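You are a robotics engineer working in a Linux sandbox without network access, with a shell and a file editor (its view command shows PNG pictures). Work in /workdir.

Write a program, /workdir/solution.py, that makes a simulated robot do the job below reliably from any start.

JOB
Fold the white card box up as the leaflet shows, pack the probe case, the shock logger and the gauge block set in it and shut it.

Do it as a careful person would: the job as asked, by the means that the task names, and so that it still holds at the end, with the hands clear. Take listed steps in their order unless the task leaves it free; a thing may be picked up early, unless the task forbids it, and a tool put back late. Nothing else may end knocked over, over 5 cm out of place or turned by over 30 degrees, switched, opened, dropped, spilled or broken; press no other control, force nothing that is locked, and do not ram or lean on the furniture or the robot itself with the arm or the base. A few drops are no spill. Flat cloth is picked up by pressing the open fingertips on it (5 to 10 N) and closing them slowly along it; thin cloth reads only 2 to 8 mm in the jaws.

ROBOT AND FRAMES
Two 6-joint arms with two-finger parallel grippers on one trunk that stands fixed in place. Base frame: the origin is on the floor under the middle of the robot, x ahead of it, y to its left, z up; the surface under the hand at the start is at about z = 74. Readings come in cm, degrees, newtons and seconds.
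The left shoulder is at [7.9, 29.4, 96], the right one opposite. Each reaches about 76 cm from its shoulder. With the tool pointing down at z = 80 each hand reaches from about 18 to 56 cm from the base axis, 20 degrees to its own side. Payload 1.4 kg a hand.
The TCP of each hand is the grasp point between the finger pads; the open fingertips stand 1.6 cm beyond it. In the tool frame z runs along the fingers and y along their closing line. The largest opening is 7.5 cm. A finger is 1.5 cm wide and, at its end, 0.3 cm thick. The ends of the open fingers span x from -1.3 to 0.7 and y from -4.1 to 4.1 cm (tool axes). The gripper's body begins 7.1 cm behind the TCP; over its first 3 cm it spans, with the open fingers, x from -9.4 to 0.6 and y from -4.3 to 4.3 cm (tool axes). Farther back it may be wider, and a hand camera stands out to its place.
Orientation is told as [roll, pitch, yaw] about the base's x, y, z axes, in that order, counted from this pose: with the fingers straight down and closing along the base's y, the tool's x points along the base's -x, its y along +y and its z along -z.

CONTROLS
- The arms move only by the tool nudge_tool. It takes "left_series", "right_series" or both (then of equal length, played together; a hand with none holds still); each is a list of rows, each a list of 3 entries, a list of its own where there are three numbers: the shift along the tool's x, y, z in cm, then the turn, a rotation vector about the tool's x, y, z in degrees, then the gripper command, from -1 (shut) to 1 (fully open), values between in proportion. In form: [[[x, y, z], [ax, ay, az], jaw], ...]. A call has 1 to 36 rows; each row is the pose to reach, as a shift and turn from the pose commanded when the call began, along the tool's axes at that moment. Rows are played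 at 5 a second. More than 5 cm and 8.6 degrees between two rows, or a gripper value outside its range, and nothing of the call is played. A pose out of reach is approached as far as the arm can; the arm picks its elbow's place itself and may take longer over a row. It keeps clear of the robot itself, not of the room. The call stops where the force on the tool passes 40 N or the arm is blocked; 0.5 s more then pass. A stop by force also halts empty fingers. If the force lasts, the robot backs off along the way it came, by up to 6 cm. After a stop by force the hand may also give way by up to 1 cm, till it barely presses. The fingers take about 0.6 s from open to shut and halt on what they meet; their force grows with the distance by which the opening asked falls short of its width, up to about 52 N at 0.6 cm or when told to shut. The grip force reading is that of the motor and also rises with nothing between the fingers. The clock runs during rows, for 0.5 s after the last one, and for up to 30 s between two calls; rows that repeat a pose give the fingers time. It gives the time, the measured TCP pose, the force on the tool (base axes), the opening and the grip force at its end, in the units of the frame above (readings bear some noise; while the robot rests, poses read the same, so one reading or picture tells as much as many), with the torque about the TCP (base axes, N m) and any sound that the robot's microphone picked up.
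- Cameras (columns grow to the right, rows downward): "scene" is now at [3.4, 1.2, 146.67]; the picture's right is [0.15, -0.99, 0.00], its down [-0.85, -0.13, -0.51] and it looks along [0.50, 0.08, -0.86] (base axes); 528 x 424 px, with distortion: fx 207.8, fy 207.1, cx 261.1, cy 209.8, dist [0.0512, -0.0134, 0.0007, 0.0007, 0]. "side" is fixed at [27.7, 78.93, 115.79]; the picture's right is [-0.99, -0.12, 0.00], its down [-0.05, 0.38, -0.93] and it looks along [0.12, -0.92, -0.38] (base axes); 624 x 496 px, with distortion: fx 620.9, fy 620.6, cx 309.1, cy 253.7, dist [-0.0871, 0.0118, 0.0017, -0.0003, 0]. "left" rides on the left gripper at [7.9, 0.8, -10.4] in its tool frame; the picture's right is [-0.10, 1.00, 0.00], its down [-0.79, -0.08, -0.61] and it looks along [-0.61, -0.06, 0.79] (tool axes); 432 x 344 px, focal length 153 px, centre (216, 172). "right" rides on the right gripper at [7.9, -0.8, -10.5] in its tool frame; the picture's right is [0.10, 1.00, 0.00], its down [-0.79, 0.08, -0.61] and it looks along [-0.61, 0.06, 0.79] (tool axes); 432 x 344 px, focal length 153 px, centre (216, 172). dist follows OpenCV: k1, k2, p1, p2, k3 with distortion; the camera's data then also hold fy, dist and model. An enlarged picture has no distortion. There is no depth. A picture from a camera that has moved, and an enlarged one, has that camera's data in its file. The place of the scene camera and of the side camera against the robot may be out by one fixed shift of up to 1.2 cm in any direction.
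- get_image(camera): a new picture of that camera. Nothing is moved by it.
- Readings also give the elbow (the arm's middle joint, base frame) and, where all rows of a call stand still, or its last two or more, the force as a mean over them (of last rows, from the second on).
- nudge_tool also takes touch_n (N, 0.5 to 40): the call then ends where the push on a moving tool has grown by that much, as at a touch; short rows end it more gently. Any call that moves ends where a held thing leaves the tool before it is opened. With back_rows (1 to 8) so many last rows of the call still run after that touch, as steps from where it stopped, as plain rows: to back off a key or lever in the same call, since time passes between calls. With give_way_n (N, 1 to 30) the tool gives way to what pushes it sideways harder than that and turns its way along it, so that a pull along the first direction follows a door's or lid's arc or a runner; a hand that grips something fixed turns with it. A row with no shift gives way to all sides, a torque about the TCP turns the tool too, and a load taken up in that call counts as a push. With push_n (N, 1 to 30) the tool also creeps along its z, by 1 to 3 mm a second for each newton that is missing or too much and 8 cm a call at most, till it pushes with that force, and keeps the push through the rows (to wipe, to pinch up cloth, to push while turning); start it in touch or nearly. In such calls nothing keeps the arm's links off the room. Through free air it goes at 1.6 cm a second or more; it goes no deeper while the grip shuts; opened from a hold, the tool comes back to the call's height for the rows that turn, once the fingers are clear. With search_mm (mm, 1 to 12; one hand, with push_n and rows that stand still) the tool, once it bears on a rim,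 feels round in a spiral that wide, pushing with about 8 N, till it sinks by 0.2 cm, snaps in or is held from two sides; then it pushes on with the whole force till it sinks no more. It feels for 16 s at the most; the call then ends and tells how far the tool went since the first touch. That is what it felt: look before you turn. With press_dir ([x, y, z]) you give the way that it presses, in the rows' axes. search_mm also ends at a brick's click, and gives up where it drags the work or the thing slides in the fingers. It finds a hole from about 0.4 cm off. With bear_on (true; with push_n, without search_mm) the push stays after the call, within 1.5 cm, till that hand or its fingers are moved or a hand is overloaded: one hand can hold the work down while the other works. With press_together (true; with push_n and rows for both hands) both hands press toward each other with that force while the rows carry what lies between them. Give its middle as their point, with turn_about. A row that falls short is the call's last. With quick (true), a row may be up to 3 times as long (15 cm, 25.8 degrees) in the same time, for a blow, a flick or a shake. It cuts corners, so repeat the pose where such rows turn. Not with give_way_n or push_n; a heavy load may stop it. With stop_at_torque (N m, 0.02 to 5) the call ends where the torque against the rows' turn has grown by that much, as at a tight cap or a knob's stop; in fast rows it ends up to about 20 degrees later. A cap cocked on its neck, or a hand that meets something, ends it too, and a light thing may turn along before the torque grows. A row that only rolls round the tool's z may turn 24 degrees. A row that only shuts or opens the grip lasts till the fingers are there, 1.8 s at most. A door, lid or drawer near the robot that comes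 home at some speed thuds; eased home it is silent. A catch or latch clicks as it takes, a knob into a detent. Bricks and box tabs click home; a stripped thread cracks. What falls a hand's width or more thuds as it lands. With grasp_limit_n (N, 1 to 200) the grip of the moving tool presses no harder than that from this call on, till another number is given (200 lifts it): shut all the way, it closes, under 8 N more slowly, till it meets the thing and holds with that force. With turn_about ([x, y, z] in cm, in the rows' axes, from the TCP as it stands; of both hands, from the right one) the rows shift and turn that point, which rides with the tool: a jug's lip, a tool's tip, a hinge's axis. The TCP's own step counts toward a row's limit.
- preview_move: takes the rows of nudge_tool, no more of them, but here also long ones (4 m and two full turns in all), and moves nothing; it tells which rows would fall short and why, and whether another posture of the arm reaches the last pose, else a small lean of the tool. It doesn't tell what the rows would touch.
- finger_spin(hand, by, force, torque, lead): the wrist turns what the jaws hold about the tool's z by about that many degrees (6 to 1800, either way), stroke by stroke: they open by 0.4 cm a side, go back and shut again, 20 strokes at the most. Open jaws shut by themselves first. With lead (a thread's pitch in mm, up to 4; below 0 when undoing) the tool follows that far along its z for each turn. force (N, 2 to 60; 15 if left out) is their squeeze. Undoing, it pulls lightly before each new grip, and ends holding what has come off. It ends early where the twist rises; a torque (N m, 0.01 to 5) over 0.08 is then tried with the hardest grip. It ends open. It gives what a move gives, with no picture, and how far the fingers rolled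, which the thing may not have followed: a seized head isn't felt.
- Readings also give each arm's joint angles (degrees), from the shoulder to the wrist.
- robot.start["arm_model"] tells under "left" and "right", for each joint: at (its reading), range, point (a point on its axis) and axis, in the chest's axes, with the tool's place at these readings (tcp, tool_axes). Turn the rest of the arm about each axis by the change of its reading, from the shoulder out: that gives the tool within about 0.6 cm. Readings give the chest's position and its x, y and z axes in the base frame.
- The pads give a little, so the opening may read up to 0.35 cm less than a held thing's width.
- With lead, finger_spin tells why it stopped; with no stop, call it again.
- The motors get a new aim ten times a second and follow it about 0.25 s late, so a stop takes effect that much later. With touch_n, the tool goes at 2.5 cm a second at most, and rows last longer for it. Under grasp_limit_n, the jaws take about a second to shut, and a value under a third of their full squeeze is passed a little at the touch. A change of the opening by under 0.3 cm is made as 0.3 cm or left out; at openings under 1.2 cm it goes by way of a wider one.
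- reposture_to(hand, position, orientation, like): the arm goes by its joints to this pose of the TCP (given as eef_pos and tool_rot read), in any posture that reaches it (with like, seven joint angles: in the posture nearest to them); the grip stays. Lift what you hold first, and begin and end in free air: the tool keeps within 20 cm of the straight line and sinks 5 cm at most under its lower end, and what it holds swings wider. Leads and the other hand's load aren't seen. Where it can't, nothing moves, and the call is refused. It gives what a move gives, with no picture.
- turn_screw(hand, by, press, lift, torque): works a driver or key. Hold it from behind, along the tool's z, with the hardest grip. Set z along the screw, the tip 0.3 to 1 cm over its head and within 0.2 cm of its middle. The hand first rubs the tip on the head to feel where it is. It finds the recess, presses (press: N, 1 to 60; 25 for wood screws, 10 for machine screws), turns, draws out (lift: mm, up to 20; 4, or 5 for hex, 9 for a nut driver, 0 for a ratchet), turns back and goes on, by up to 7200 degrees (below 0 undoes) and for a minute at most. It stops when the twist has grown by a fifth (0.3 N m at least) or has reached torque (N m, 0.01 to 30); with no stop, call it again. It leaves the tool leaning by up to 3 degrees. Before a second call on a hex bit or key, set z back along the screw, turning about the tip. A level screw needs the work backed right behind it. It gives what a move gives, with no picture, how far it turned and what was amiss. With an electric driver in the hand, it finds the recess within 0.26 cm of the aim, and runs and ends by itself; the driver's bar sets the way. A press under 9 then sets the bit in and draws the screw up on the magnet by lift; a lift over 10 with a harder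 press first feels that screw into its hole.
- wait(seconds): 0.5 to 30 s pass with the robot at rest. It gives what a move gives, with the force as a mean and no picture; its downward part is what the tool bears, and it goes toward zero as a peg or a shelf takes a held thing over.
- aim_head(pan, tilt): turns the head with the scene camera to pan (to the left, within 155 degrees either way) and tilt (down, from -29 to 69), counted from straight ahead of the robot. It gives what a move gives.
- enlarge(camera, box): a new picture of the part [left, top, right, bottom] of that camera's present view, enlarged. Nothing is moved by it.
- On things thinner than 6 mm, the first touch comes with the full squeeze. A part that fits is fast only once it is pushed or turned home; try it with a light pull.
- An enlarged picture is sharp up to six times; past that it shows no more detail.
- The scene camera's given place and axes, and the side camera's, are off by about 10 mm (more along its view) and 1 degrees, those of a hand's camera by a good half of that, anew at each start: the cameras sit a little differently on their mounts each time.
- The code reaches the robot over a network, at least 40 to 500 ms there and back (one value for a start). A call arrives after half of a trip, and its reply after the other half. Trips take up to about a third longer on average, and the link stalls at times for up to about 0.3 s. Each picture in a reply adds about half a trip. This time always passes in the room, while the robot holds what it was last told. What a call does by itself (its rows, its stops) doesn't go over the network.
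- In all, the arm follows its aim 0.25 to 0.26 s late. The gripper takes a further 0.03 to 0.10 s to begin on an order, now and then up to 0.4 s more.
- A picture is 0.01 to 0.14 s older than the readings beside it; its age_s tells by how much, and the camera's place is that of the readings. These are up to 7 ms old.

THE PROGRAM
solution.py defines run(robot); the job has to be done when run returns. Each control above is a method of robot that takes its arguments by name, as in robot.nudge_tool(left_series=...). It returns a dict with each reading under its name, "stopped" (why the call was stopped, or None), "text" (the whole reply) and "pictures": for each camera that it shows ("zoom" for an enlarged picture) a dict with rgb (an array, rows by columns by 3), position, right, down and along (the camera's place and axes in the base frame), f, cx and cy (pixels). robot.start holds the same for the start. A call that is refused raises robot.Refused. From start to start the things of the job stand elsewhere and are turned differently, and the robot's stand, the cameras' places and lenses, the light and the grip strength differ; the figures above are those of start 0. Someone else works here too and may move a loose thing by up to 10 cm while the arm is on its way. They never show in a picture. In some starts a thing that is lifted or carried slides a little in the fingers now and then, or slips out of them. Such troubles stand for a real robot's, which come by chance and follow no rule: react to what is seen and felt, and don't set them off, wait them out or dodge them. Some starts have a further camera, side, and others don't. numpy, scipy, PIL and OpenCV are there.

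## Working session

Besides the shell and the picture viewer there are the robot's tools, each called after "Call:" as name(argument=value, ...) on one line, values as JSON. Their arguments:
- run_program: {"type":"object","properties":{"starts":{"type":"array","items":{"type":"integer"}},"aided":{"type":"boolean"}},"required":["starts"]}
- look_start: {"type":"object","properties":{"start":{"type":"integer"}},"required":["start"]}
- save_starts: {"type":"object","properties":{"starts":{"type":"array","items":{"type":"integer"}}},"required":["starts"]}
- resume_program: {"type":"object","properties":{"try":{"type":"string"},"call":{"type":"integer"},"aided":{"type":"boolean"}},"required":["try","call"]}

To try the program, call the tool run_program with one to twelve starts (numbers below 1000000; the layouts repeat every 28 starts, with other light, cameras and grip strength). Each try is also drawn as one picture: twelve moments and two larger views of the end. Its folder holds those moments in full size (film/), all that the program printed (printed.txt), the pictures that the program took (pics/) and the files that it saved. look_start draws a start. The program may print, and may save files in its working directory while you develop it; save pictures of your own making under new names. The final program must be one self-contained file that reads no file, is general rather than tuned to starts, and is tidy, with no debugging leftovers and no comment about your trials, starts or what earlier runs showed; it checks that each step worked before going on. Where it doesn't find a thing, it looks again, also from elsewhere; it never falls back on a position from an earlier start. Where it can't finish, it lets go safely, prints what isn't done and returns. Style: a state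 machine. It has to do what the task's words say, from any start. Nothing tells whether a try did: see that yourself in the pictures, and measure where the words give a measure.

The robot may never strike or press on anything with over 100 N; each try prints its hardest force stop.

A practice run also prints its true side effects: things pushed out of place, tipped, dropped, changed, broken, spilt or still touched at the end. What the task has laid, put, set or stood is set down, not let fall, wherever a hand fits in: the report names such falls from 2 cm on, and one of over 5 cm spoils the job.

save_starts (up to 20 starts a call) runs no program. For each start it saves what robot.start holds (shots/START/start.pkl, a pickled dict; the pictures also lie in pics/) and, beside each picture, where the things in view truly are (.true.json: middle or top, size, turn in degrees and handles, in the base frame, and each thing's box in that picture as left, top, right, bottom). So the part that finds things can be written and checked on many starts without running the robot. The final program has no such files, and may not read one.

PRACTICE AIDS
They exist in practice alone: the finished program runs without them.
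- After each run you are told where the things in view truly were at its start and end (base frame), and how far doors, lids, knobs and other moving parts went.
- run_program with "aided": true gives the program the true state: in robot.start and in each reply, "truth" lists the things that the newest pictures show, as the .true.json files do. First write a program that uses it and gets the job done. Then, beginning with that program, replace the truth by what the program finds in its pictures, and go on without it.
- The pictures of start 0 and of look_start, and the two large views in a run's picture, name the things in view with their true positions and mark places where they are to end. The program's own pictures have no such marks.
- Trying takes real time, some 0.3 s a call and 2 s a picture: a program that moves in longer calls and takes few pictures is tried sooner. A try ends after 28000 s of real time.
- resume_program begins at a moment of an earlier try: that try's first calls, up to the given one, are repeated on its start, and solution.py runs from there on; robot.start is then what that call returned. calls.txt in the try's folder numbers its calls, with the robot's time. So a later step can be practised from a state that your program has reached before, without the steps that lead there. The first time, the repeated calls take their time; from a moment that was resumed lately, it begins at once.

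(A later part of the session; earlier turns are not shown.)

```bash
cd /workdir; cat src/h_job.py src/g_place.py
```

```text
# ---------------------------------------------------------------- the job

FAULTS = (Trouble, ValueError, cv2.error)
# Angle, force and slant of the pushes that overbend a flap, and the seconds for which it is held there.
CRUSH = {"side": (((137, 8, 35), (140, 13, 30), (143, 17, 27), (148, 21, 25)), 7),
         "wing": (((140, 7, 35), (147, 11, 28)), 6)}


class Job:
    """The state machine. Each state does one step, checks it and gives the next state."""

    TRIES = 4

    def __init__(self, robot):
        self.rig = Rig(robot)
        self.holds = {}
        self.packed = []
        self.last_seen = None  # where the box was before the latest trouble
        self.visits = []
        self.failures = 0  # earlier visits to the present state

    def run(self):
        state = self.find_blank
        while state:
            DBG(state.__name__, False)
            step, visit = state.__name__.replace("_", " "), (state.__name__, len(self.packed))
            self.failures = self.visits.count(visit)
            self.visits.append(visit)
            if self.failures >= self.TRIES:
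                break
            try:
                state = state()
            except FAULTS as trouble:
                DBG("TROUBLE %s" % trouble)
                print("Could not %s: %s." % (step, trouble))
                if state != self.find_blank:
                    self.last_seen = self.rig.estimate.mean[Estimate.BOX]
                if not any(self.attempt(self.recover, turn) for turn in (30, 30, 69)):
                    break
        self.attempt(self.withdraw)
        print("Not done: %s, and all steps after it." % step if state else "The box is folded, packed and shut.")

    # -- helpers

    def release(self, *hands):
        for hand in hands:
            if self.holds.pop(hand, None) is not None:
                self.rig.let_go(hand, max(4.5, self.rig.arms[hand].opening))

    def free(self, hand):
        """Give one hand the whole box to itself."""
        self.release(*HANDS)
        self.rig.park(OTHER[hand])

    def hold(self, hand, pose, force):
        if self.holds.get(hand) != pose.tolist():
            self.free(hand)
            self.holds[hand] = pose.tolist()
            hold(self.rig, hand, pose, force)

    def place_for(self, step, effort=3.0):
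        for _ in range(3):
            goal = choose_place(self.rig, step, effort)[0]
            if goal is None:
                return
            self.free("right")
            slide(self.rig, goal, standing_sides(self.rig))

    def survey(self, turn):
        """Find the box (turned by up to so much), the tray and the leaflet from above, then the box from a hand."""
        rig, plan = self.rig, Plan(self.rig.overview())
        near, radius, least = (vec(*BEST_PLACE[:2, 3], 89), 26, 0.4) if self.last_seen is None else (self.last_seen, 13, 0.25)
        shapes = [{**rig.estimate.angles(), **dict(zip(LID, shape))} for shape in ((), *(SHUT + AJAR) * rig.doubts("lid"))]
        score, place, angles = max(((*plan.find(angles, near, radius, turn), angles) for angles in shapes),
                                   key=lambda found: found[0])
        DBG("survey %s %.2f" % (place, score), False)
        if score < least:
            raise Trouble("the box is not in view")
        plan.chart(planar(place[0], place[1], TABLE, place[2]), angles)
        rig.plan, rig.estimate.mean[Estimate.BOX] = plan, place
        rig.disturb(1.8, 3)
        self.sight("left" if rig.doubts("back") or rig.angle("back") > 5 else "right")
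        plan.offset = place[:2] - rig.estimate.mean[:2]

    def sight(self, hand):
        """Look down on the box with one hand, from further spots if need be, and check that hand's camera."""
        rig, arm = self.rig, self.rig.arms[hand]
        ahead = 0 if hand == "right" else 10 if len(self.packed) < len(BERTHS) else 16
        for x, height in ((0, 12), (-3, 16), (3, 10)):
            spot = vec(ahead + x, 0, height)
            azimuth, distance = rig.bearing(hand, spot)
            rig.travel(hand, leaning(spot, azimuth, np.clip(3 * (distance - 40), 0, 45), azimuth), OPEN, spot[2])
            if not arm.calibrated:
                rig.calibrate(hand)
            if arm.calibrated and rig.glance(hand) > 0.55:
                return
        raise Trouble("the box is not where it was")

    def search(self, name):
        """Look for one of the goods with the left hand's camera, over the table and in the box."""
        rig = self.rig
        spots = [inverse(rig.box()) @ leaning(vec(x, y, TABLE + 16), 160, 15, 160) for x, y in ((38, 18), (50, 18), (28, 18))]
        for pose in spots + [leaning(vec(x, 0, 12), 0, 20, 0) for x in (14, 3)]:
            rig.travel("left", pose, OPEN, 12)
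            places = spot_goods(rig, [name])
            if places:
                return places
        raise Trouble("the %s is not in view" % name)

    @staticmethod
    def attempt(action, *arguments):
        try:
            action(*arguments)
        except FAULTS as trouble:
            print("Could not %s: %s." % (action.__name__, trouble))
            return False
        return True

    def withdraw(self):
        """Take both hands off the work and out of the way."""
        self.holds = {}
        for hand in HANDS:
            if apply(self.rig.local(hand), TIP)[2] < 8:
                self.rig.let_go(hand, min(OPEN, self.rig.arms[hand].opening + 2))
        self.rig.park(*HANDS)

    def recover(self, turn):
        self.withdraw()
        self.survey(turn)

    def raise_flap(self, name, least):
        """Fold a side or a wing up so that it stays at an angle."""
        flap = Straddle(self.rig, name)
        flap.fold(50)
        for _ in range(3):
            if flap.angle() >= least:
                return
            flap.overbend(*CRUSH[name[:-1]])
        if flap.angle() < least - 4:
            raise Trouble("the %s springs back" % name)

    def square_sides(self):
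        """Pinch each side upright: one that leans outward lets the front wall run past it."""
        for side in ("side+", "side-"):
            self.free("right")
            slide(self.rig, self.rig.estimate.mean[Estimate.BOX], [side])
            if self.rig.angle(side) < 78:
                raise Trouble("the %s leans outward" % side)

    def grip(self):
        if self.holds.get("left") != "front wall":
            self.free("left")
            self.holds["left"] = "front wall"
            grip_front(self.rig)

    def turn_in(self, hand, ear):
        for final in (155, 160, 165):
            fold_ear(self.rig, hand, ear, final)
            if self.rig.angle(ear) >= 84:
                return
        if self.rig.angle(ear) < 80:
            raise Trouble("the %s springs back" % ear)

    # -- states

    def find_blank(self):
        self.survey(69)
        self.free("left")
        self.sight("left")
        return self.fold_sides

    def fold_sides(self):
        for name in sorted(("side+", "side-"), key=lambda side: choose_place(self.rig, side)[1] + 2 * (side == "side-")):
            if self.rig.angle(name) < 83 or self.rig.doubts(name):
                self.place_for(name)
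                self.hold("left", HOLD_SIDES, 14)
                self.raise_flap(name, 83)
        self.release("left")
        return self.fold_front_ears

    def fold_front_ears(self):
        for ear in ("front ear+", "front ear-"):
            if self.rig.angle(ear) < 84:
                self.place_for(ear)
                self.hold("right", HOLD_FRONT, 14)
                self.turn_in("left", ear)
        self.release("right")
        return self.start_inner_wall

    def start_inner_wall(self):
        self.free("right")
        self.place_for("top")
        self.rig.doubt("top")
        Straddle(self.rig, "top").fold(19 + 3 * self.failures, 5.2)
        return self.raise_front_wall

    def raise_front_wall(self):
        rig = self.rig
        if rig.doubts("front"):
            watch_front(rig, LIFTED)
        if rig.angle("front") < 35:
            self.place_for("front")
            self.square_sides()
            self.hold("right", HOLD_FRONT, 18)
            if rig.angle("top") + rig.angle("inner") > 33:
                carry_front(rig)
            lift_front(rig)
        if sum(map(rig.angle, FRONT)) < 19:
            return self.start_inner_wall
        return self.raise_front_wall if rig.angle("front") < 35 else self.roll_inner_wall

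    def roll_inner_wall(self):
        rig = self.rig
        if rig.clicks < 2:
            if rig.doubts("front"):
                watch_front(rig, LIFTED + ROLLED)
            if rig.angle("front") < 30:
                return self.raise_front_wall
            if self.failures:
                self.square_sides()
            self.hold("right", HOLD_FRONT, 18)
            locked = (regrip_front if rig.angle("inner") > 90 else roll_front)(rig) and seat_tabs(rig)
            rig.let_go("left", 4.0 if locked else OPEN)
            rig.disturb(0.3, 1)
        if rig.clicks < 2:
            watch_front(rig, ROLLED + LIFTED[3:])
            if rig.angle("inner") <= 90:
                raise Trouble("the inner wall does not stay down")
            self.free("left")
            press_top(rig)
        if rig.clicks < 2:
            raise Trouble("the tabs do not click")
        for name, angle in (("front", 89.5), ("top", 85), ("inner", 94), ("side+", 89), ("side-", 89),
                            ("front ear+", 89.5), ("front ear-", 89.5)):
            rig.estimate.expect(name, angle, 0.5)
        self.release("right")
        return self.fold_back_ears

    def fold_back_ears(self):
        for ear in ("back ear+", "back ear-"):
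            if self.rig.angle(ear) < 84:
                self.place_for(ear)
                self.grip()
                self.turn_in("right", ear)
        self.release("left")
        return self.fold_wings_and_flap

    def fold_wings_and_flap(self):
        for name in ("wing+", "wing-"):
            if self.rig.angle(name) < 85:
                self.place_for(name)
                self.hold("left", HOLD_LID, 16)
                self.raise_flap(name, 85)
        self.place_for("flap")
        self.hold("left", HOLD_LID, 16)
        Straddle(self.rig, "flap").fold(63)
        return self.raise_back_wall

    def raise_back_wall(self):
        rig = self.rig
        if rig.doubts("back"):
            watch_lid(rig, RAISED[::-1] + ((0, 0),))
        if rig.angle("back") < 15:
            self.place_for("lid")
        self.hold("left", HOLD_LID, 16)
        for _ in range(3):
            if lid_swing(rig) < 5:
                lift_lid(rig)
        if lid_swing(rig) < 5:
            raise Trouble("the lid stays flat")
        raise_back(rig)
        self.free("left")
        watch_lid(rig, RAISED)
        if rig.angle("back") < 30:
            raise Trouble("the back wall stays down")
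        return self.pack

    def pack(self):
        rig, name = self.rig, next(name for name in BERTHS if name not in self.packed)
        if self.failures:
            self.place_for("lid", 10)
        self.free("left")
        play = 1.2 + 0.5 * self.failures
        offset = berth_offset(rig, name, play) if self.failures else None
        if offset is None:
            places = rig.plan.goods()
            if name not in places:
                places.update(self.search(name))
            put(rig, name, pick(rig, name, places, self.packed))
            offset = berth_offset(rig, name, play)
        if offset is not None and blocks_flap(name, offset):
            reseat(rig, name, offset)
            offset = berth_offset(rig, name, play)
        if offset is None or blocks_flap(name, offset - 0.3 * (1 + self.failures)):
            raise Trouble("the %s is not in its place" % name)
        self.packed.append(name)
        return self.pack if len(self.packed) < len(BERTHS) else self.shut

    def shut(self):
        rig = self.rig
        if rig.doubts("lid"):
            watch_lid(rig)
        if lid_swing(rig) < 155:
            if self.failures:
                self.place_for("lid", 50)
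            lead_flap_in(rig)
        else:
            rig.travel("right", against_lid(rig, 90, 60, 0)[0], 0, 14)
        press_lid(rig, 4 + 2 * self.failures)
        rig.park("right")
        rig.wait(5)
        share = watch_lid(rig)
        DBG("end")
        if share < 0.7 or lid_swing(rig) < 177:
            rig.doubt(*LID)
            raise Trouble("the lid is not seen to be shut")
        return None


def run(robot):
    Job(robot).run()


# ---------------------------------------------------------------- where the blank has to lie

HOLD_SIDES = on_card(16, 20, 25)
HOLD_FRONT = on_card(-5.5, 180, 37)
HOLD_LID = on_card(2, 0, 33)
BEST_PLACE = planar(40, -11.5, TABLE, 90)


def hand_points(pose, opening):
    return apply(pose, np.vstack(hand_hulls(opening) + WRIST_HULLS))


def stand_clearance(points):
    """How far points (base frame) are from the room that the robot keeps round its own stand."""
    return np.maximum(points[..., 0] - 20, points[..., 2] - 92)


def tall_clearance(plan, points):
    """How far points (base frame) are from things other than the tray, which lean away as seen from the head."""
    return plan.clearance("tall", points) + 0.45 * (points[..., 2] - TABLE)


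def demands(rig, step):
    """The far-flung (hand, pose, opening) of a step, and how much the left and the right arm's posture matter."""
    if step in ("side+", "side-"):
        return Straddle(rig, step).extremes() + [("left", HOLD_SIDES, 6)], (0.3, 0.5)
    if step in EAR_ATTITUDES:
        hand = "left" if step.startswith("front") else "right"
        poses = [(hand, at_ear(rig, step, angle, 1), 0) for angle in (-20, 40, 90, 150)]
        if hand == "left":
            return poses + [("right", HOLD_FRONT, 6)], (0.7, 0.2)
        return poses + [("left", on_front(2), 1)], (0.4, 0.5)
    if step == "top":
        return Straddle(rig, step).extremes(), (0.2, 0.4)
    if step == "front":
        spots = (((19, 0.9), 45), ((4.5, 5), 45), ((7.8, 1.2), -8))
        return [("left", across_front(spot, lean, 20), 4) for spot, lean in spots] + [("right", HOLD_FRONT, 6)], (1.2, 0.2)
    if step in ("wing+", "wing-", "flap"):
        return Straddle(rig, step).extremes() + [("left", HOLD_LID, 6)], (0.4, 0.6)
    poses = [("right", behind(vec(*spot), lean), 0) for *spot, lean in ((-33, 0, 2.5, 55), (-6, 0, 18, 55), (2, 0, 6, 35))]
    poses += [("left", leaning(vec(0, y, 7), 0, 30, 0), 5) for y in (-5, 5)]
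    return poses + [("left", HOLD_LID, 6), ("left", shoehorn(25, 1)[0], 2)], (0.7, 0.5)


def card_points(angles):
    names, points, _ = edge_samples(1.5)
    poses = panel_poses(angles)
    return np.array([apply(poses[name], point) for name, point in zip(names, points)])


def crowding(rig, places, card, hands, margin):
    """For each place (x, y, yaw): by how much the card and the hands would come too near to anything."""
    def placed(points):
        c, s = cosd(places[:, 2:]), sind(places[:, 2:])
        x, y, z = points.T
        return np.stack(np.broadcast_arrays(places[:, :1] + c * x - s * y, places[:, 1:2] + s * x + c * y, z + TABLE), -1)

    plan, both = rig.plan, np.vstack([card, hands])
    floor = np.c_[rectangle(-FLOOR_X, FLOOR_X, -FLOOR_Y, FLOOR_Y), np.zeros(4)]
    rooms = [plan.clearance("tray", placed(both[both[:, 2] < 1.6])) - 0.3,
             tall_clearance(plan, placed(both)) - 0.5,
             plan.clearance("edge", placed(floor)) - 0.5,
             placed(card)[..., 0] - 12]
    if len(hands):
        rooms.append(stand_clearance(placed(hands)))
    return sum(np.maximum(margin - room.min(axis=1), 0) for room in rooms)


def standing_sides(rig):
    return [name for name in ("side+", "side-") if rig.angle(name) > 68 and not rig.doubts(name)]


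def choose_place(rig, step, effort=3.0):
    """A place (x, y, yaw) for the blank during a step that is worth the effort of sliding, or None; and its cost."""
    poses, weights = demands(rig, step)
    card = card_points(rig.estimate.angles())
    hands = np.vstack([hand_points(pose, opening) for _, pose, opening in poses])
    here = rig.estimate.mean[Estimate.BOX]
    yaws, care, toll = (np.arange(66, 109., 3), 1.0, 0.0) if standing_sides(rig) else (here[2:], 0.5, 0.3)

    def costs(places, margin):
        total = 5 * crowding(rig, places, card, hands, margin) + toll * np.linalg.norm(places[:, :2] - here[:2], axis=1)
        for hand, weight in zip(HANDS, weights):
            base = rig.arms[hand].chain.points[0]
            x, y = (base[:2] - places[:, :2]).T
            c, s = cosd(places[:, 2]), sind(places[:, 2])
            best = apply(inverse(BEST_PLACE), base)
            total += care * weight * np.hypot(c * x + s * y - best[0], c * y - s * x - best[1])
        return total

    def reachable(x, y, yaw):
        return all(rig.reaches(hand, [planar(x, y, TABLE, yaw) @ pose], 2) for hand, pose, _ in poses)

    grid = np.stack(np.meshgrid(np.arange(30, 48.), np.arange(-26, -5.), yaws), -1).reshape(-1, 3)
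    goal = next((place for place in grid[np.argsort(costs(grid, 0.8))[:150]] if reachable(*place)), None)
    now, then = costs(np.array([here, here if goal is None else goal]), 0.0)
    now += 0 if reachable(*here) else 100
    DBG("place %s: %s %.1f -> %s %.1f" % (step, here.round(1), now, goal, then), False)
    return (None, now) if goal is None or now < then + effort else (goal, then + effort)


def detour(rig, start, goal):
    """Places along a way from one place to another that keeps clear of the tray and the leaflet."""
    card, shares = card_points(rig.estimate.angles()), np.linspace(0, 1, 9)[1:, None]
    ways = [start + shares * (goal - start) + np.sin(np.pi * shares) * vec(x, y, 0)
            for x in range(-6, 7, 2) for y in range(-6, 7, 2)]
    return min(ways, key=lambda way: crowding(rig, way, card, np.zeros((0, 3)), 0.5).sum()
               + 0.15 * np.linalg.norm(way[3, :2] - (start + goal)[:2] / 2))


def handle(rig, places, sides):
    """A pose that the right hand can keep through some places, and the side that it is on; else on the flat card."""
    options = [(leaning(vec(*PANELS[side][1], 2.6), 180, lean, 180), side) for side in sides for lean in (0, 15, 30)]
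    options = options or [(on_card(x, rig.bearing("right", vec(x, 0, 0))[0] + turn, lean), None)
                          for x in (-1, -21) for turn in (0, 40, -40, 80, -80) for lean in (15, 33)]

    def lack(option):
        taken = [place @ raised(option[0], lift) for place in places for lift in (6, 0)]
        points = np.vstack([hand_points(each, 4.5) for each in taken])
        room = min(stand_clearance(points).min(), tall_clearance(rig.plan, points).min())
        return max(-room, 0) + 100 * (not rig.reaches("right", taken, 1))

    return min(options, key=lack)


def slide(rig, goal, sides):
    """Slide the blank to a place (x, y, yaw): held by one of these sides, or else under the fingertips."""
    start = rig.estimate.mean[Estimate.BOX]
    way = [planar(x, y, TABLE, yaw) for x, y, yaw in (start, *detour(rig, start, goal))]
    pose, side = handle(rig, way[::4], sides)
    opening, press, lift = (0, 0, 0.3) if side else (4.5, 10, 0)
    rig.travel("right", raised(pose, 6), 4.5)
    rig.look("right")
    if gap(rig.box(), way[0])[0] > 3:
        return
    rig.move("right", [(raised(pose, 1), 4.5), (pose, 4.5)] + [(pose, opening, -press * UP)] * 4, 1.2)
    held, back = rig.local("right"), inverse(rig.box())
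    poses = [back @ place @ raised(pose, lift) for place in way]
    rig.move("right", [(b, opening, press * (0.6 * unit((b - a)[:3, 3] + 1e-3) - UP)) for a, b in zip(poses, poses[1:])], 1.0)
    moved = rig.tool("right") @ inverse(held)
    rig.let_go("right", 4.5, 6)
    rig.estimate.mean[Estimate.BOX] = moved[0, 3], moved[1, 3], azimuth_of(moved[:3, 0])
    rig.disturb(0.5 + 0.05 * np.linalg.norm((goal - start)[:2]), 2 + 0.1 * abs(goal[2] - start[2]))
    rig.look("right", side and rig.angle(side) < 84 and {side: range(70, 99, 2)})
```

```bash
cd /workdir; cat src/f_lid.py src/d_rig.py
```

```text
# ---------------------------------------------------------------- the lid

LID = ("back", "lid", "flap")
# Shapes in which these may come to rest: with the back wall raised, with the flap inside, with the flap outside.
RAISED = ((43, 6), (25, 4), (8, 3))
SHUT = ((88, 93, 88), (88, 75, 95))
AJAR = ((85, 53, 62), (52, 52, 58), (44, 20, 65))
# Lean and depth of the finger that leads the flap in, and the lid's angle, as it leaves and the lid follows it down.
FOLLOW = ((25, 1, 82), (33, 0.9, 83), (40, 0.6, 85), (45, 0.2, 86), (45, -0.8, 86))


def on_lid(rig, back, lid, radius, off=0.3):
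    """A spot on the middle line of the lid's outer face, and the way that a push there goes."""
    pose = panel_poses({**rig.estimate.angles(), "back": back, "lid": lid})["lid"]
    return apply(pose, vec(LID_X - radius, 0, -off)), pose[:3, 2]


def at_flap(rig, back, lid, clear=0.0):
    flap = panel_poses({**rig.estimate.angles(), "back": back, "lid": lid})["flap"]
    return aim(apply(flap, vec(FLAP_X - 1.8 - clear, 3.0, CARD / 2)), flap[:3, 0], vec(0, 1, 0))


def lift_lid(rig):
    """Take the standing flap and lift the lid by it, far enough to get a finger under it afterwards."""
    rig.travel("right", at_flap(rig, 0, 0, 5), 4)
    rig.look("right")
    rig.doubt("back")
    rig.move("right", [(at_flap(rig, 0, 0), 4)] * 2 + [(at_flap(rig, 0, 0), 0)] * 3, 1.5, grasp_limit_n=20)
    rig.move("right", [(at_flap(rig, *angles), 0, UP) for angles in ((8, 5), (18, 6), (28, 6), (38, 6))], 1.5)
    DBG("lid lifted")
    rig.wait(2)
    rig.move("right", [(at_flap(rig, 28, 4), 0), (at_flap(rig, 18, 0), 0)], 1.5)
    rig.move("right", [(at_flap(rig, 18, 0), 4)] * 3 + [(at_flap(rig, 18, 0, 6), 4)], 2.0, grasp_limit_n=200)
    rig.disturb(0.2, 0.7)
    rig.look("right", {"back": range(0, 46, 3)})


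def behind(spot, lean):
    return leaning(spot + vec(0, 3, 0), 147, lean, 57)


def get_behind_lid(rig):
    """Bring the shut right fingers down beyond the lid's end, to where they can get under it."""
    spot = on_lid(rig, rig.angle("back"), rig.angle("lid"), 13)[0]
    low = vec(spot[0], 0, max(1.5, spot[2] - 3))
    rig.travel("right", behind(vec(low[0] - 5, 0, spot[2] + 9), 20), 0, spot[2] + 9)
    rig.move("right", [(behind(low + vec(-7, 0, 4.5), 55), 0)])
    rig.trim("right")
    rig.move("right", [(behind(low + vec(-5, 0, 1), 55), 0), (behind(low, 55), 0)], 1.5)


def raise_back(rig):
    """Push the lid up from behind until the back wall stands against its ears."""
    get_behind_lid(rig)
    rig.doubt("back", "lid")
    path = [(back, 6) for back in np.linspace(rig.angle("back") + 10, 92, 6)] + [(92, 18)]
    rig.move("right", [(behind(spot, 55), 0, way) for spot, way in (on_lid(rig, *angles, 13) for angles in path)], 1.5)
    DBG("back up")
    rig.wait(8)
    rig.move("right", [(behind(on_lid(rig, back, 0, 13)[0], 55), 0) for back in (80, 65, 50, 38, 28)]
             + [(behind(vec(-33, 0, 11), 45), 0)], 2.0)


def shoehorn(lean, depth):
    """Stop at which the fingers straddle the front wall, the inner one lying on its top as a ramp."""
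    opening = (1.1 + sind(lean)) / cosd(lean) + 0.3
    tip = vec(7.2, 5.25) - depth * vec(sind(lean), cosd(lean))
    return across_front(tip, lean, 20, vec(0, -opening / 2, 1.6), 0.5), opening


def watch_lid(rig, shapes=None):
    """Find out in which shape the lid has come to rest, and give the merit of that. A shut box hides its goods."""
    rig.travel("left", across_front((14, 11.5), 35, 20, along=0.5), OPEN)
    return rig.tell("left", LID, shapes or (AJAR if seen_in_box(rig, "shock logger")[1].sum() > 0.3 else SHUT))


def lid_swing(rig):
    """How far the lid has come from lying flat; 180 degrees when it is shut."""
    return rig.angle("back") + rig.angle("lid")


def against_lid(rig, back, lid, force):
    """Stop at which the right fingers push on the lid's outer face."""
    spot, way = on_lid(rig, back, lid, 11)
    return behind(spot - vec(0, 1.5, 0), np.interp(lid, (0, 90), (55, 35))), 0, force * way


def push_lid(rig, path, step=0.7):
    rig.doubt(*LID)
    rig.move("right", [against_lid(rig, *point) for point in path], step)


def lead_flap_in(rig):
    """Push the lid over with the right hand while a left finger leads its flap inside the front wall."""
    if lid_swing(rig) < 75:
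        get_behind_lid(rig)
    else:
        rig.travel("right", against_lid(rig, 55, 0, 0)[0], 0, 24)
    rig.travel("left", shoehorn(45, -6)[0], 5.5)
    rig.look("left")
    rig.move("left", [(shoehorn(45, 1.0)[0], 5.5)] + [shoehorn(45, 1.0)] * 3, 1.0)
    if apply(rig.local("left"), TIP)[2] > 5.5:
        raise Trouble("the fingers are not astride the front wall")
    push_lid(rig, ((55, 0, 1), (70, 4, 1), (90, 10, 1), (90, 30, 1), (90, 45, 1), (90, 55, 1), (90, 63, 1)), 1.5)
    DBG("ajar")
    rig.move("left", [shoehorn(lean, 1.0) for lean in (35, 25)], 1.0)
    push_lid(rig, ((90, 68, 2), (90, 73, 3), (90, 78, 3), (90, 81, 3), (90, 82, 4)))
    DBG("flap in")
    path = np.vstack([np.linspace(a, b, 5)[1:] for a, b in zip(FOLLOW, FOLLOW[1:])])
    rig.move_both({"left": [shoehorn(lean, depth) for lean, depth, _ in path],
                   "right": [against_lid(rig, 90, lid, 4) for lid in path[:, 2]]})
    DBG("followed")
    rig.move("left", [shoehorn(45, -6)], 0.7)


def press_lid(rig, force):
    """Press the lid home, easing off once to free a flap that has caught, and go back the way that it would open."""
    push_lid(rig, ((90, 90, 3), (90, 85, 0), (90, 80, 0), (90, 80, 0), (90, 90, 3), (90, 90, force)))
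    DBG("lid down")
    rig.wait(2)
    push_lid(rig, ((90, 75, 0), (90, 50, 0), (80, 20, 0)), 2.0)
    rig.disturb(0.5, 2)


# ---------------------------------------------------------------- the goods

GRASP_HEIGHT = 0.75  # of the fingertips over the bottom of the goods
SKIM_HEIGHT = 5.2  # of the fingertips over the table, when carrying one of the goods over the others
CARRY_HEIGHT = 8.7  # the same when crossing the front wall, or when the wrist turns far and swings its load
FINGER_ROOM = 2.2  # least gap beside one of the goods for a finger to go into
BERTHS = {"probe case": (-1.0, -5.1), "shock logger": (0.0, -0.1), "gauge block set": (0.0, 5.3)}


def over_goods(place, lean, tilt):
    """Pose that grasps goods at a place (x, y, azimuth), leaning along them and tilted across them."""
    turn = rot(heading(place[2]), tilt) @ rot(heading(place[2] + 90), lean)
    return aim(vec(place[0], place[1], TABLE + 0.4 + GRASP_HEIGHT), turn @ -UP, turn @ heading(place[2]))


def top_of(name, place):
    """Points all over the top of one of the goods."""
    length, width, height = GOODS[name]
    points = list(itertools.product(np.linspace(-0.5, 0.5, 11) * length, np.linspace(-0.5, 0.5, 7) * width, [height]))
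    return apply(planar(place[0], place[1], TABLE + CARD, place[2]), points)


def choose_grasp(rig, name, place, obstacles):
    """The left arm's most upright grasp that is clear of everything: pose (box frame), opening and lean."""
    options = []
    for opening in GOODS[name][1] + vec(2.6, 1.4):
        hulls = [ConvexHull(hull).equations for hull in hand_hulls(opening) + WRIST_HULLS]
        for flip, lean, tilt in itertools.product((0, 180), (30, 38, 22), range(-35, 36, 5)):
            pose = over_goods(place + (0, 0, flip), lean, tilt)
            points = np.vstack([hand_points(raised(pose, lift), opening) for lift in (0, 6)])
            local = apply(inverse(pose), obstacles)
            rooms = (stand_clearance(points).min(), tall_clearance(rig.plan, points).min() - 0.5,
                     min((local @ hull[:, :3].T + hull[:, 3]).max(axis=1).min() for hull in hulls) - 0.3)
            cost = (abs(tilt) + 0.3 * abs(lean - 30) + 4 * (sind(place[2] + flip) < -0.3) - 5 * opening
                    - 40 * np.minimum(rooms, 0).sum())
            options.append((cost, pose, opening, lean))
    ranked = sorted(options, key=lambda option: option[0])
    reached = (option[1:] for option in ranked if rig.reaches("left", [option[1], raised(option[1], 7)], 2))
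    for pose, opening, lean in itertools.islice(reached, 20):
        if rig.allows({"left": rig.journey("left", pose, opening, 8)}):
            return inverse(rig.box()) @ pose, opening, lean
    raise Trouble("the %s lies out of reach" % name)


def spot_goods(rig, names):
    """The places of those of these goods that the left hand's camera sees."""
    view = rig.picture("left")
    for piece, corners in zip(PIECES, slab_corners(rig.estimate.angles())):
        if piece.panel in FRONT:
            view.hide(view.camera, apply(rig.box(), corners))
    places = {name: sight_goods(view, view.camera, name) for name in names}
    return {name: place for name, place in places.items() if place is not None}


def obstacles_to(rig, name, places):
    """Points (base frame) of the box and of the other goods."""
    tops = [top_of(other, place) for other, place in places.items() if other != name]
    return np.vstack(tops + [apply(rig.box(), card_points(rig.estimate.angles()))])


def way_out(name, place, obstacles):
    """The shift (base frame) that one of the goods needs to leave room for a finger on both sides; or None."""
    along, across, up = apply(inverse(planar(place[0], place[1], TABLE, place[2])), obstacles).T
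    beside = across[(np.abs(along) < 1.8) & (up > 1) & (up < 6)]
    left, right = (np.min(side * beside[side * beside > 0], initial=20) - GOODS[name][1] / 2 for side in (1, -1))
    if min(left, right) > FINGER_ROOM or abs(left - right) < 1.5:
        return None
    return np.sign(left - right) * min(3.3 - min(left, right), abs(left - right) / 2) * heading(place[2] + 90)


def draw_aside(rig, name, grasp, shift):
    """Press the shut fingertips on one of the goods and slide it."""
    top, shift = raised(grasp, GOODS[name][2] - GRASP_HEIGHT), shift @ rig.box()[:3, :3]
    rig.travel("left", raised(top, 2), 0, 8)
    rig.move("left", [(top, 0)] + [(top, 0, -5 * UP)] * 3 + [(rigid(None, shift) @ top, 0, 3 * unit(shift) - 5 * UP)] * 2, 0.5)
    DBG("drawn aside")
    rig.let_go("left", height=3)


def pick(rig, name, places, packed):
    """Take one of the goods, which all lay at about these places. Gives the lean of the hand along it."""
    places, draws = {**places, **{other: on_table(rig, other) for other in packed}}, 0
    for height in (7, 3, 3, 3, 3, 3):
        pose, opening, lean = choose_grasp(rig, name, places[name], obstacles_to(rig, name, places))
        rig.travel("left", raised(pose, height), opening, 8)
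        seen = spot_goods(rig, [other for other in GOODS if other not in packed])
        if name not in seen:
            raise Trouble("the %s is not where it was" % name)
        settled = height < 7 and np.linalg.norm((seen[name] - places[name])[:2]) < 1
        places.update(seen)
        obstacles = obstacles_to(rig, name, places)
        pose, opening, lean = choose_grasp(rig, name, places[name], obstacles)
        shift = way_out(name, places[name], obstacles) if draws < 2 else None
        if shift is not None:
            draw_aside(rig, name, pose, shift)
            places[name], draws = places[name] + shift, draws + 1
        elif settled:
            break
    else:
        raise Trouble("the %s does not lie still" % name)
    rig.travel("left", raised(pose, 2.5), opening, 8)
    rig.move("left", [(pose, opening)] * 2 + [(pose, 0)] * 3, 1.5, grasp_limit_n=40)
    if rig.arms["left"].opening < 1.4:
        raise Trouble("the %s is not in the grip" % name)
    return lean


def at_berth(name, lean, shift=(0, 0, 0)):
    return leaning(vec(*BERTHS[name], CARD + GRASP_HEIGHT) + shift, 0, lean, 0)


def at_height(pose, height):
    return raised(pose, height - apply(pose, TIP)[2])


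def put(rig, name, lean):
    """Carry what the left hand holds low to the box, over its front wall, and set it down in its berth."""
    arm, held = rig.arms["left"], rig.arms["left"].opening
    pose = at_berth(name, lean)
    gate = FLOOR_X + GOODS[name][0] / 2 + 3

    def carry(goal, height):
        for stop in (rig.local("left"), goal):
            rows = rig.journey("left", rig.box() @ at_height(stop, height), 0, 0)
            if not rig.play({"left": rows}, carrying=True) or arm.opening < held - 0.7:
                raise Trouble("the %s slipped from the grip" % name)

    if rig.local("left")[0, 3] > gate + 4:
        carry(rigid(None, (gate, 0, 0)) @ pose, SKIM_HEIGHT if gap(rig.local("left"), pose)[1] < 40 else CARRY_HEIGHT)
    carry(pose, CARRY_HEIGHT)
    rig.trim("left")
    rig.glance("left")
    rig.move("left", [(at_height(pose, CARRY_HEIGHT), 0), (pose, 0), (pose, 0, -2 * UP)], 1.0, carrying=True)
    DBG("put")
    kept = arm.opening > held - 0.7
    rig.let_go("left", held + 0.7)
    rig.disturb(0.4, 1.5)
    if not kept:
        raise Trouble("the %s slipped from the grip" % name)


def on_table(rig, name):
    """The place (x, y, azimuth) in the base frame of the berth of one of the goods."""
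    return np.r_[apply(rig.box(), vec(*BERTHS[name], 0))[:2], azimuth_of(rig.box()[:, 0])]


def seen_in_box(rig, name):
    """Spots (x, y) in the box at which the left hand sees the colour of one of the goods, and their shares of its top."""
    view, size = rig.picture("left"), np.array(GOODS[name])
    camera = inverse(rig.box()) @ view.camera
    mask = cv2.morphologyEx(goods_masks(view.rgb)[name].astype(np.uint8) & view.usable, cv2.MORPH_OPEN, disc(1))
    spots = on_level(view, camera, np.argwhere(mask)[:, ::-1], CARD + size[2])
    spots = spots[np.abs(spots).max(axis=1) < FLOOR_Y + 2]
    areas = ((spots - camera[:3, 3]) @ camera[:3, 2]) ** 3 / (camera[2, 3] - spots[:, 2]) / view.f ** 2
    return spots[:, :2], areas / size[:2].prod()


def berth_offset(rig, name, play):
    """How far (x, y) one of the goods lies off its berth; None if its colour is not there, give or take `play`."""
    rig.travel("left", at_berth(name, 30, (0, 0, 8)), 5.0, 9)
    rig.look("left")
    spots, shares = seen_in_box(rig, name)
    offsets, size = spots - BERTHS[name], np.array(GOODS[name])
    inside = np.all(np.abs(offsets) < size[:2] / 2 + play * vec(2.5, 1), axis=1)
    DBG("berth %.2f %.2f" % (shares[inside].sum(), shares[~inside].sum()), False)
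    if shares[inside].sum() < 0.3 or shares[~inside].sum() > 0.12:
        return None
    low, high = np.percentile(offsets[inside], (0.3, 99.7), axis=0)
    return vec(low[0] + size[0] / 2, (low[1] + high[1]) / 2)


def blocks_flap(name, offset):
    """Whether one of the goods lies where the lid's flap comes down."""
    return BERTHS[name][0] + offset[0] + GOODS[name][0] / 2 > 6.1


def reseat(rig, name, offset):
    """Take hold of one of the goods that lies off its berth, and move it there."""
    grasp, goal = at_berth(name, 30, (offset[0] / 2, offset[1], 0)), at_berth(name, 30, (-offset[0] / 2, 0, 0.2))
    opening = GOODS[name][1] + 1.2
    rig.move("left", [(raised(grasp, 6), opening), (grasp, opening)] + [(grasp, 0)] * 4
             + [(raised(grasp, 0.4), 0), (goal, 0), (goal, 0, -2 * UP)], 1.0, grasp_limit_n=40)
< truncated lines 309-356 >
...n = None
        self.clicks = 0
        self.pans = itertools.cycle((-5, -12, 2))

    def call(self, control, **arguments):
        try:
            reply = getattr(self.robot, control)(**arguments)
        except self.robot.Refused as refusal:
            raise Trouble("the robot refused: %s" % refusal) from refusal
        if "left_eef_pos" in reply:
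            for arm in self.arms.values():
                arm.note(reply)
        self.clicks += sum(sounds.count("click") for sounds in re.findall(r"heard:(.*)", reply["text"]))
        return reply

    def wait(self, seconds):
        self.call("wait", seconds=seconds)

    def box(self):
        return self.estimate.box()

    def angle(self, name):
        return self.estimate.angles()[name]

    def error(self, hand):
        return self.estimate.mean[Estimate.ERROR[hand]]

    def tool(self, hand):
        """True pose of a tool in the base frame."""
        arm = self.arms[hand]
        return arm.chain.forward(arm.q + self.error(hand))[0]

    def local(self, hand):
        return inverse(self.box()) @ self.tool(hand)

    def bearing(self, hand, point):
        """Azimuth and distance from a point to an arm's base, in the box frame."""
        way = apply(inverse(self.box()), self.arms[hand].chain.points[0]) - point
        return azimuth_of(way), np.hypot(way[0], way[1])

    # -- seeing

    def hand_view(self, hand, picture):
        arm, other, view = self.arms[hand], self.arms[OTHER[hand]], View(picture)
        view.source = hand
        view.mount = rigid(None, arm.mount_shift) @ arm.mount
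        arm.pose = view.reported @ inverse(arm.mount)
        arm.q = arm.chain.solve(arm.pose, arm.q, limited=False)[0]
        view.camera = self.tool(hand) @ view.mount
        for hull in hand_hulls(arm.opening):
            view.hide(view.mount, hull)
        for hull in hand_hulls(other.opening) + WRIST_HULLS:
            view.hide(view.camera, apply(self.tool(other.name), hull))
        q = arm.q

        def locate(error):
            tool, points, axes = arm.chain.forward(q + error)
            return tool @ view.mount, np.radians([twist(p, a) for p, a in zip(points, axes)])

        view.locate = locate
        return view

    def picture(self, hand):
        return self.hand_view(hand, self.call("get_image", camera=hand)["pictures"][hand])

    def overview(self):
        """The whole work place through the head camera, with both arms out of the way; each time from another angle."""
        self.park(*HANDS)
        self.call("aim_head", pan=next(self.pans), tilt=58)
        view = View(self.call("get_image", camera="scene")["pictures"]["scene"])
        pixels = view.project(view.reported, [(x, y, TABLE) for x in (18, 72) for y in (-58, 42)])[0]
        pixels = np.clip(pixels, 0, view.light.shape[::-1]).astype(int)
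        box = [*pixels.min(axis=0).tolist(), *pixels.max(axis=0).tolist()]
        return View(self.call("enlarge", camera="scene", box=box)["pictures"]["zoom"])

    def calibrate(self, hand):
        """Try to find where a hand's camera sits, from the fingertips in its own picture."""
        arm, sightings = self.arms[hand], []
        view = self.hand_view(hand, self.call("enlarge", camera=hand, box=[136, 96, 296, 224])["pictures"]["zoom"])
        for s in (1, -1):
            pixel = find_apex(view, view.mount, arm.opening, s)
            if pixel is None:
                return
            sightings.append((view, view.mount, finger_apex(arm.opening, s), pixel))
        shift, misfit = mount_shift(sightings)
        if misfit < 0.08:
            arm.mount_shift, arm.calibrated = shift, True

    def fresh_view(self, hand):
        """A new picture; the errors of the joints may have changed with the way that they went since the last."""
        arm, view = self.arms[hand], self.picture(hand)
        travel = np.abs(arm.q - arm.seen_at).max()
        self.estimate.loosen(Estimate.ERROR[hand], Estimate.JOINT_ERROR * min(0.3, 0.08 + travel / 200))
        arm.seen_at = arm.q
        goods = np.any(list(goods_masks(view.rgb).values()), axis=0).astype(np.uint8)
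        view.usable &= 1 - cv2.dilate(cv2.morphologyEx(goods, cv2.MORPH_OPEN, disc(2)), disc(2))
        return view

    def glance(self, hand, unknown=None):
        """Fit the blank to a new picture and give the merit. `unknown` has the angles to try for some creases.

        A picture that disagrees with the readings is taken again, as the arm may still have been swinging."""
        for last in (False, True):
            share, estimate = self.estimate.updated(self.fresh_view(hand), unknown or {})
            arm = self.arms[hand]
            seen = arm.chain.forward(arm.q + estimate.mean[Estimate.ERROR[hand]])[0]
            if last or share > 0.6 and gap(seen, self.tool(hand))[1] < 1.2:
                break
            self.wait(0.5)
        if share > self.FOUND:
            self.estimate = estimate
        return share

    def look(self, hand, unknown=None):
        """Like glance, but the blank has to be found."""
        if self.glance(hand, unknown) <= self.FOUND:
            raise Trouble("the box is not where it was")

    def tell(self, hand, names, shapes):
        """Take up that one of several rough sets of crease angles which a new picture bears out, and give its merit."""
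        self.wait(0.5)
        view, fits = self.fresh_view(hand), []
        for shape in shapes:
            estimate = copy.deepcopy(self.estimate)
            for name, angle in zip(names, shape):
                estimate.expect(name, angle, 7)
            fits.append(estimate.updated(view, {}))
        share, estimate = max(fits, key=lambda fit: fit[0] + 0.1 * (fit is fits[0]))
        DBG("tell %s" % np.round([fit[0] for fit in fits], 2))
        if share <= self.FOUND:
            raise Trouble("the box is not where it was")
        self.estimate = estimate
        return share

    def doubt(self, *names):
        self.estimate.doubtful.update(names)

    def doubts(self, name):
        return name in self.estimate.doubtful

    def disturb(self, shift, turn):
        """The box may have slid by about so much, and what stands of it may have given a little."""
        self.estimate.slack = np.hypot(self.estimate.slack, [shift, shift, turn])
        self.estimate.loosen([i for name, i in Estimate.ANGLE.items() if abs(self.angle(name)) > 5], 1.5)

    # -- moving

    def order(self, hand, pose, force=None, point=TIP):
        """The pose to command for a true pose (base frame) at which `point` pushes with `force`.

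        At the end of its reach the hand leans a little."""
        arm, tip = self.arms[hand], apply(pose, TIP)
        for lean in (0, 4, -4, 8, -8, 14, -14):
            q, miss = arm.chain.posture(turn_about(tip, np.cross(UP, arm.chain.points[0] - tip), lean) @ pose, arm.q)
            if miss < 0.5:
                break
        else:
            raise Trouble("the %s hand cannot reach %s" % (hand, tip.round()))
        pose, points, axes = arm.chain.forward(q)
        if force is not None:
            q = q + GIVE * (np.cross(axes, apply(pose, point) - points) @ force) / 100
        return arm.chain.forward(np.clip(q - self.error(hand), *arm.chain.limits.T))[0]

    def arguments(self, rows):
        """Rows of (commanded pose, opening) as the robot takes them."""
        def row(step, opening):
            return [step[:3, 3].tolist(), rotvec(step[:3, :3]).tolist(), float(np.clip(2 * opening / OPEN - 1, -1, 1))]

        return {hand + "_series": [row(inverse(self.arms[hand].command) @ pose, opening) for pose, opening in series[:36]]
                for hand, series in rows.items()}

    def allows(self, rows):
        """Whether the robot expects to get through these rows."""
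        return "hand would fall short" not in self.call("preview_move", **self.arguments(rows))["text"]

    def play(self, rows, carrying=False, **options):
        """Play rows of (commanded pose, opening) for one or both hands. True if all were reached.

        A stop also takes the push from a hand that holds the work, so that is taken up again. So are
        the rows, if it was only card that slipped from between the fingers."""
        idle, whole = [hand for hand in HANDS if hand not in rows], True
        for _ in range(12):
            count = max(len(series) for series in rows.values())
            rows = {hand: series + series[-1:] * (count - len(series)) for hand, series in rows.items()}
            reply = self.call("nudge_tool", **self.arguments(rows), **options)
            halt = re.search(r"stopped in row (\d+)", reply["text"])
            done = int(halt.group(1)) if halt else min(count, 36)
            for hand, series in rows.items():
                self.arms[hand].command, self.arms[hand].asked = series[min(done, count) - 1]
            wanted = {hand: [(arm.command, arm.asked)] for hand, arm in self.arms.items()}
            fell_short = [hand for hand in HANDS if hand + " hand out of reach" in reply["text"]]
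            dropped = HANDS if reply["stopped"] or any(self.arms[hand].gave_up() for hand in idle) else fell_short
            for hand in dropped:
                self.arms[hand].command = self.arms[hand].pose
            if dropped and (fell_short or carrying or "left the tool" not in reply["text"]):
                if not (whole and set(idle) & set(dropped)):
                    return False
                rows, whole = {hand: self.rows(hand, wanted[hand], 4.0) for hand in idle}, False
            elif dropped:
                rows = {hand: self.rows(hand, wanted[hand] + rows.get(hand, [])[done:], 4.0) for hand in HANDS}
            elif done < count:
                rows = {hand: series[done:] for hand, series in rows.items()}
            else:
                return whole
        return False

    def rows(self, hand, waypoints, step):
        """Short rows along straight lines through (commanded pose, opening) waypoints."""
        arm, series = self.arms[hand], []
        last, width = arm.command, arm.asked
        for pose, opening in waypoints:
            opening = width if opening is None else opening
            distance, angle = gap(last, pose)
            count = int(max(1, np.ceil(distance / step), np.ceil(angle / min(8.0, 4 * step))))
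            series += [(blend(last, pose, k / count), width + (opening - width) * k / count)
                       for k in range(1, count + 1)]
            last, width = pose, opening
        return series

    def move(self, hand, stops, step=3.0, **options):
        """Move through stops of (true pose in the box frame, opening[, force, point that pushes])."""
        return self.move_both({hand: stops}, step, **options)

    def move_both(self, stops, step=3.0, **options):
        box, rows = self.box(), {}
        for hand, series in stops.items():
            waypoints = [(self.order(hand, box @ pose, *([box[:3, :3] @ load[0], *load[1:]] if load else [])), opening)
                         for pose, opening, *load in series]
            rows[hand] = self.rows(hand, waypoints, step)
            self.arms[hand].load = box[:3, :3] @ series[-1][2] if series[-1][2:] else np.zeros(3)
        return self.play(rows, **options)

    def journey(self, hand, goal, opening, height, aside=(0, 0, 0)):
        """Rows up to a height, across and down to a pose (base frame), the wrist turning as its joints can."""
        arm, goal = self.arms[hand], self.order(hand, goal)
        arm.load = np.zeros(3)
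        if gap(arm.command, arm.pose)[0] > 1.5:
            self.trim(hand)
        start, end = (raised(pose, max(0.0, TABLE + height - apply(pose, TIP)[2]))
                      for pose in (rigid(None, aside) @ arm.pose, goal))
        if gap(start, end)[0] < 6 and gap(start, end)[1] < 30:
            return self.eased(hand, self.rows(hand, [(goal, opening)], 3.0))
        first = arm.chain.posture(start, arm.q)[0]
        last = arm.chain.posture(end, first)[0]
        waypoints = []
        for share in np.linspace(0, 1, 2 + int(np.abs(last - first).max() / 25)):
            q = first + share * (last - first)
            pose = rigid(arm.chain.forward(q)[0][:3, :3], start[:3, 3] + share * (end - start)[:3, 3])
            q = np.clip(arm.chain.solve(pose, q)[0], *(arm.chain.limits + (2, -2)).T)
            waypoints.append((arm.chain.forward(q)[0], opening if share else None))
        return self.eased(hand, self.rows(hand, waypoints + [(goal, opening)], 4.0))

    def eased(self, hand, rows):
        """The same rows with a gentle end, so that the arm does not swing."""
        before, (goal, opening) = rows[-2][0] if rows[1:] else self.arms[hand].command, rows[-1]
        return rows[:-1] + [(blend(before, goal, share), opening) for share in (0.55, 0.85, 1)]

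    def travel(self, hand, pose, opening, height=11.0):
        """Go through free air to a pose in the box frame, and come to rest there."""
        for _ in range(2):
            if self.play({hand: self.journey(hand, self.box() @ pose, opening, height)}, grasp_limit_n=200):
                return self.trim(hand)
        raise Trouble("the %s hand was held up on its way" % hand)

    def park(self, *hands):
        """Take lifted hands away from each other and out to their sides."""
        goals = {hand: aim(PARKED[hand], -UP, (-1, 0, 0)) for hand in hands}
        for _ in range(2):
            rows = {hand: self.journey(hand, goal, OPEN, 13.0, (0, 7 * np.sign(goal[1, 3]), 0))
                    for hand, goal in goals.items() if gap(self.tool(hand), goal)[0] > 4}
            if not rows or self.play(rows, grasp_limit_n=200):
                return
        raise Trouble("a hand was held up on its way back")

    def let_go(self, hand, opening=None, height=8.0):
        """Take the load off a hand, open it and lift it."""
        pose, opening = self.local(hand), opening or self.arms[hand].opening
        self.move(hand, [(pose, opening)] * 3 + [(raised(pose, height), opening)], 2.0, grasp_limit_n=200)

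    def trim(self, hand):
        """In free air the arm rests close to its command: take that for the command."""
        arm = self.arms[hand]
        for last in (False, True):
            lag = arm.chain.solve(arm.command, arm.q, limited=False)[0] - arm.q
            if last or np.abs(lag).max() < 0.6:
                break
            DBG("lag %s" % lag.round(1), False)
            self.wait(0.5)
        arm.command = arm.chain.forward(arm.q + np.clip(lag, -0.2, 0.2))[0]

    def reaches(self, hand, poses, margin=4.0):
        """Whether an arm can take these poses (base frame) with its joints off their ends."""
        chain, q = self.arms[hand].chain, self.arms[hand].q
        for pose in poses:
            q, miss = chain.posture(pose, q)
            if miss > 0.2 or np.abs(q[:, None] - chain.limits).min() < margin or q[2] < 20:
                return False
        return True
```

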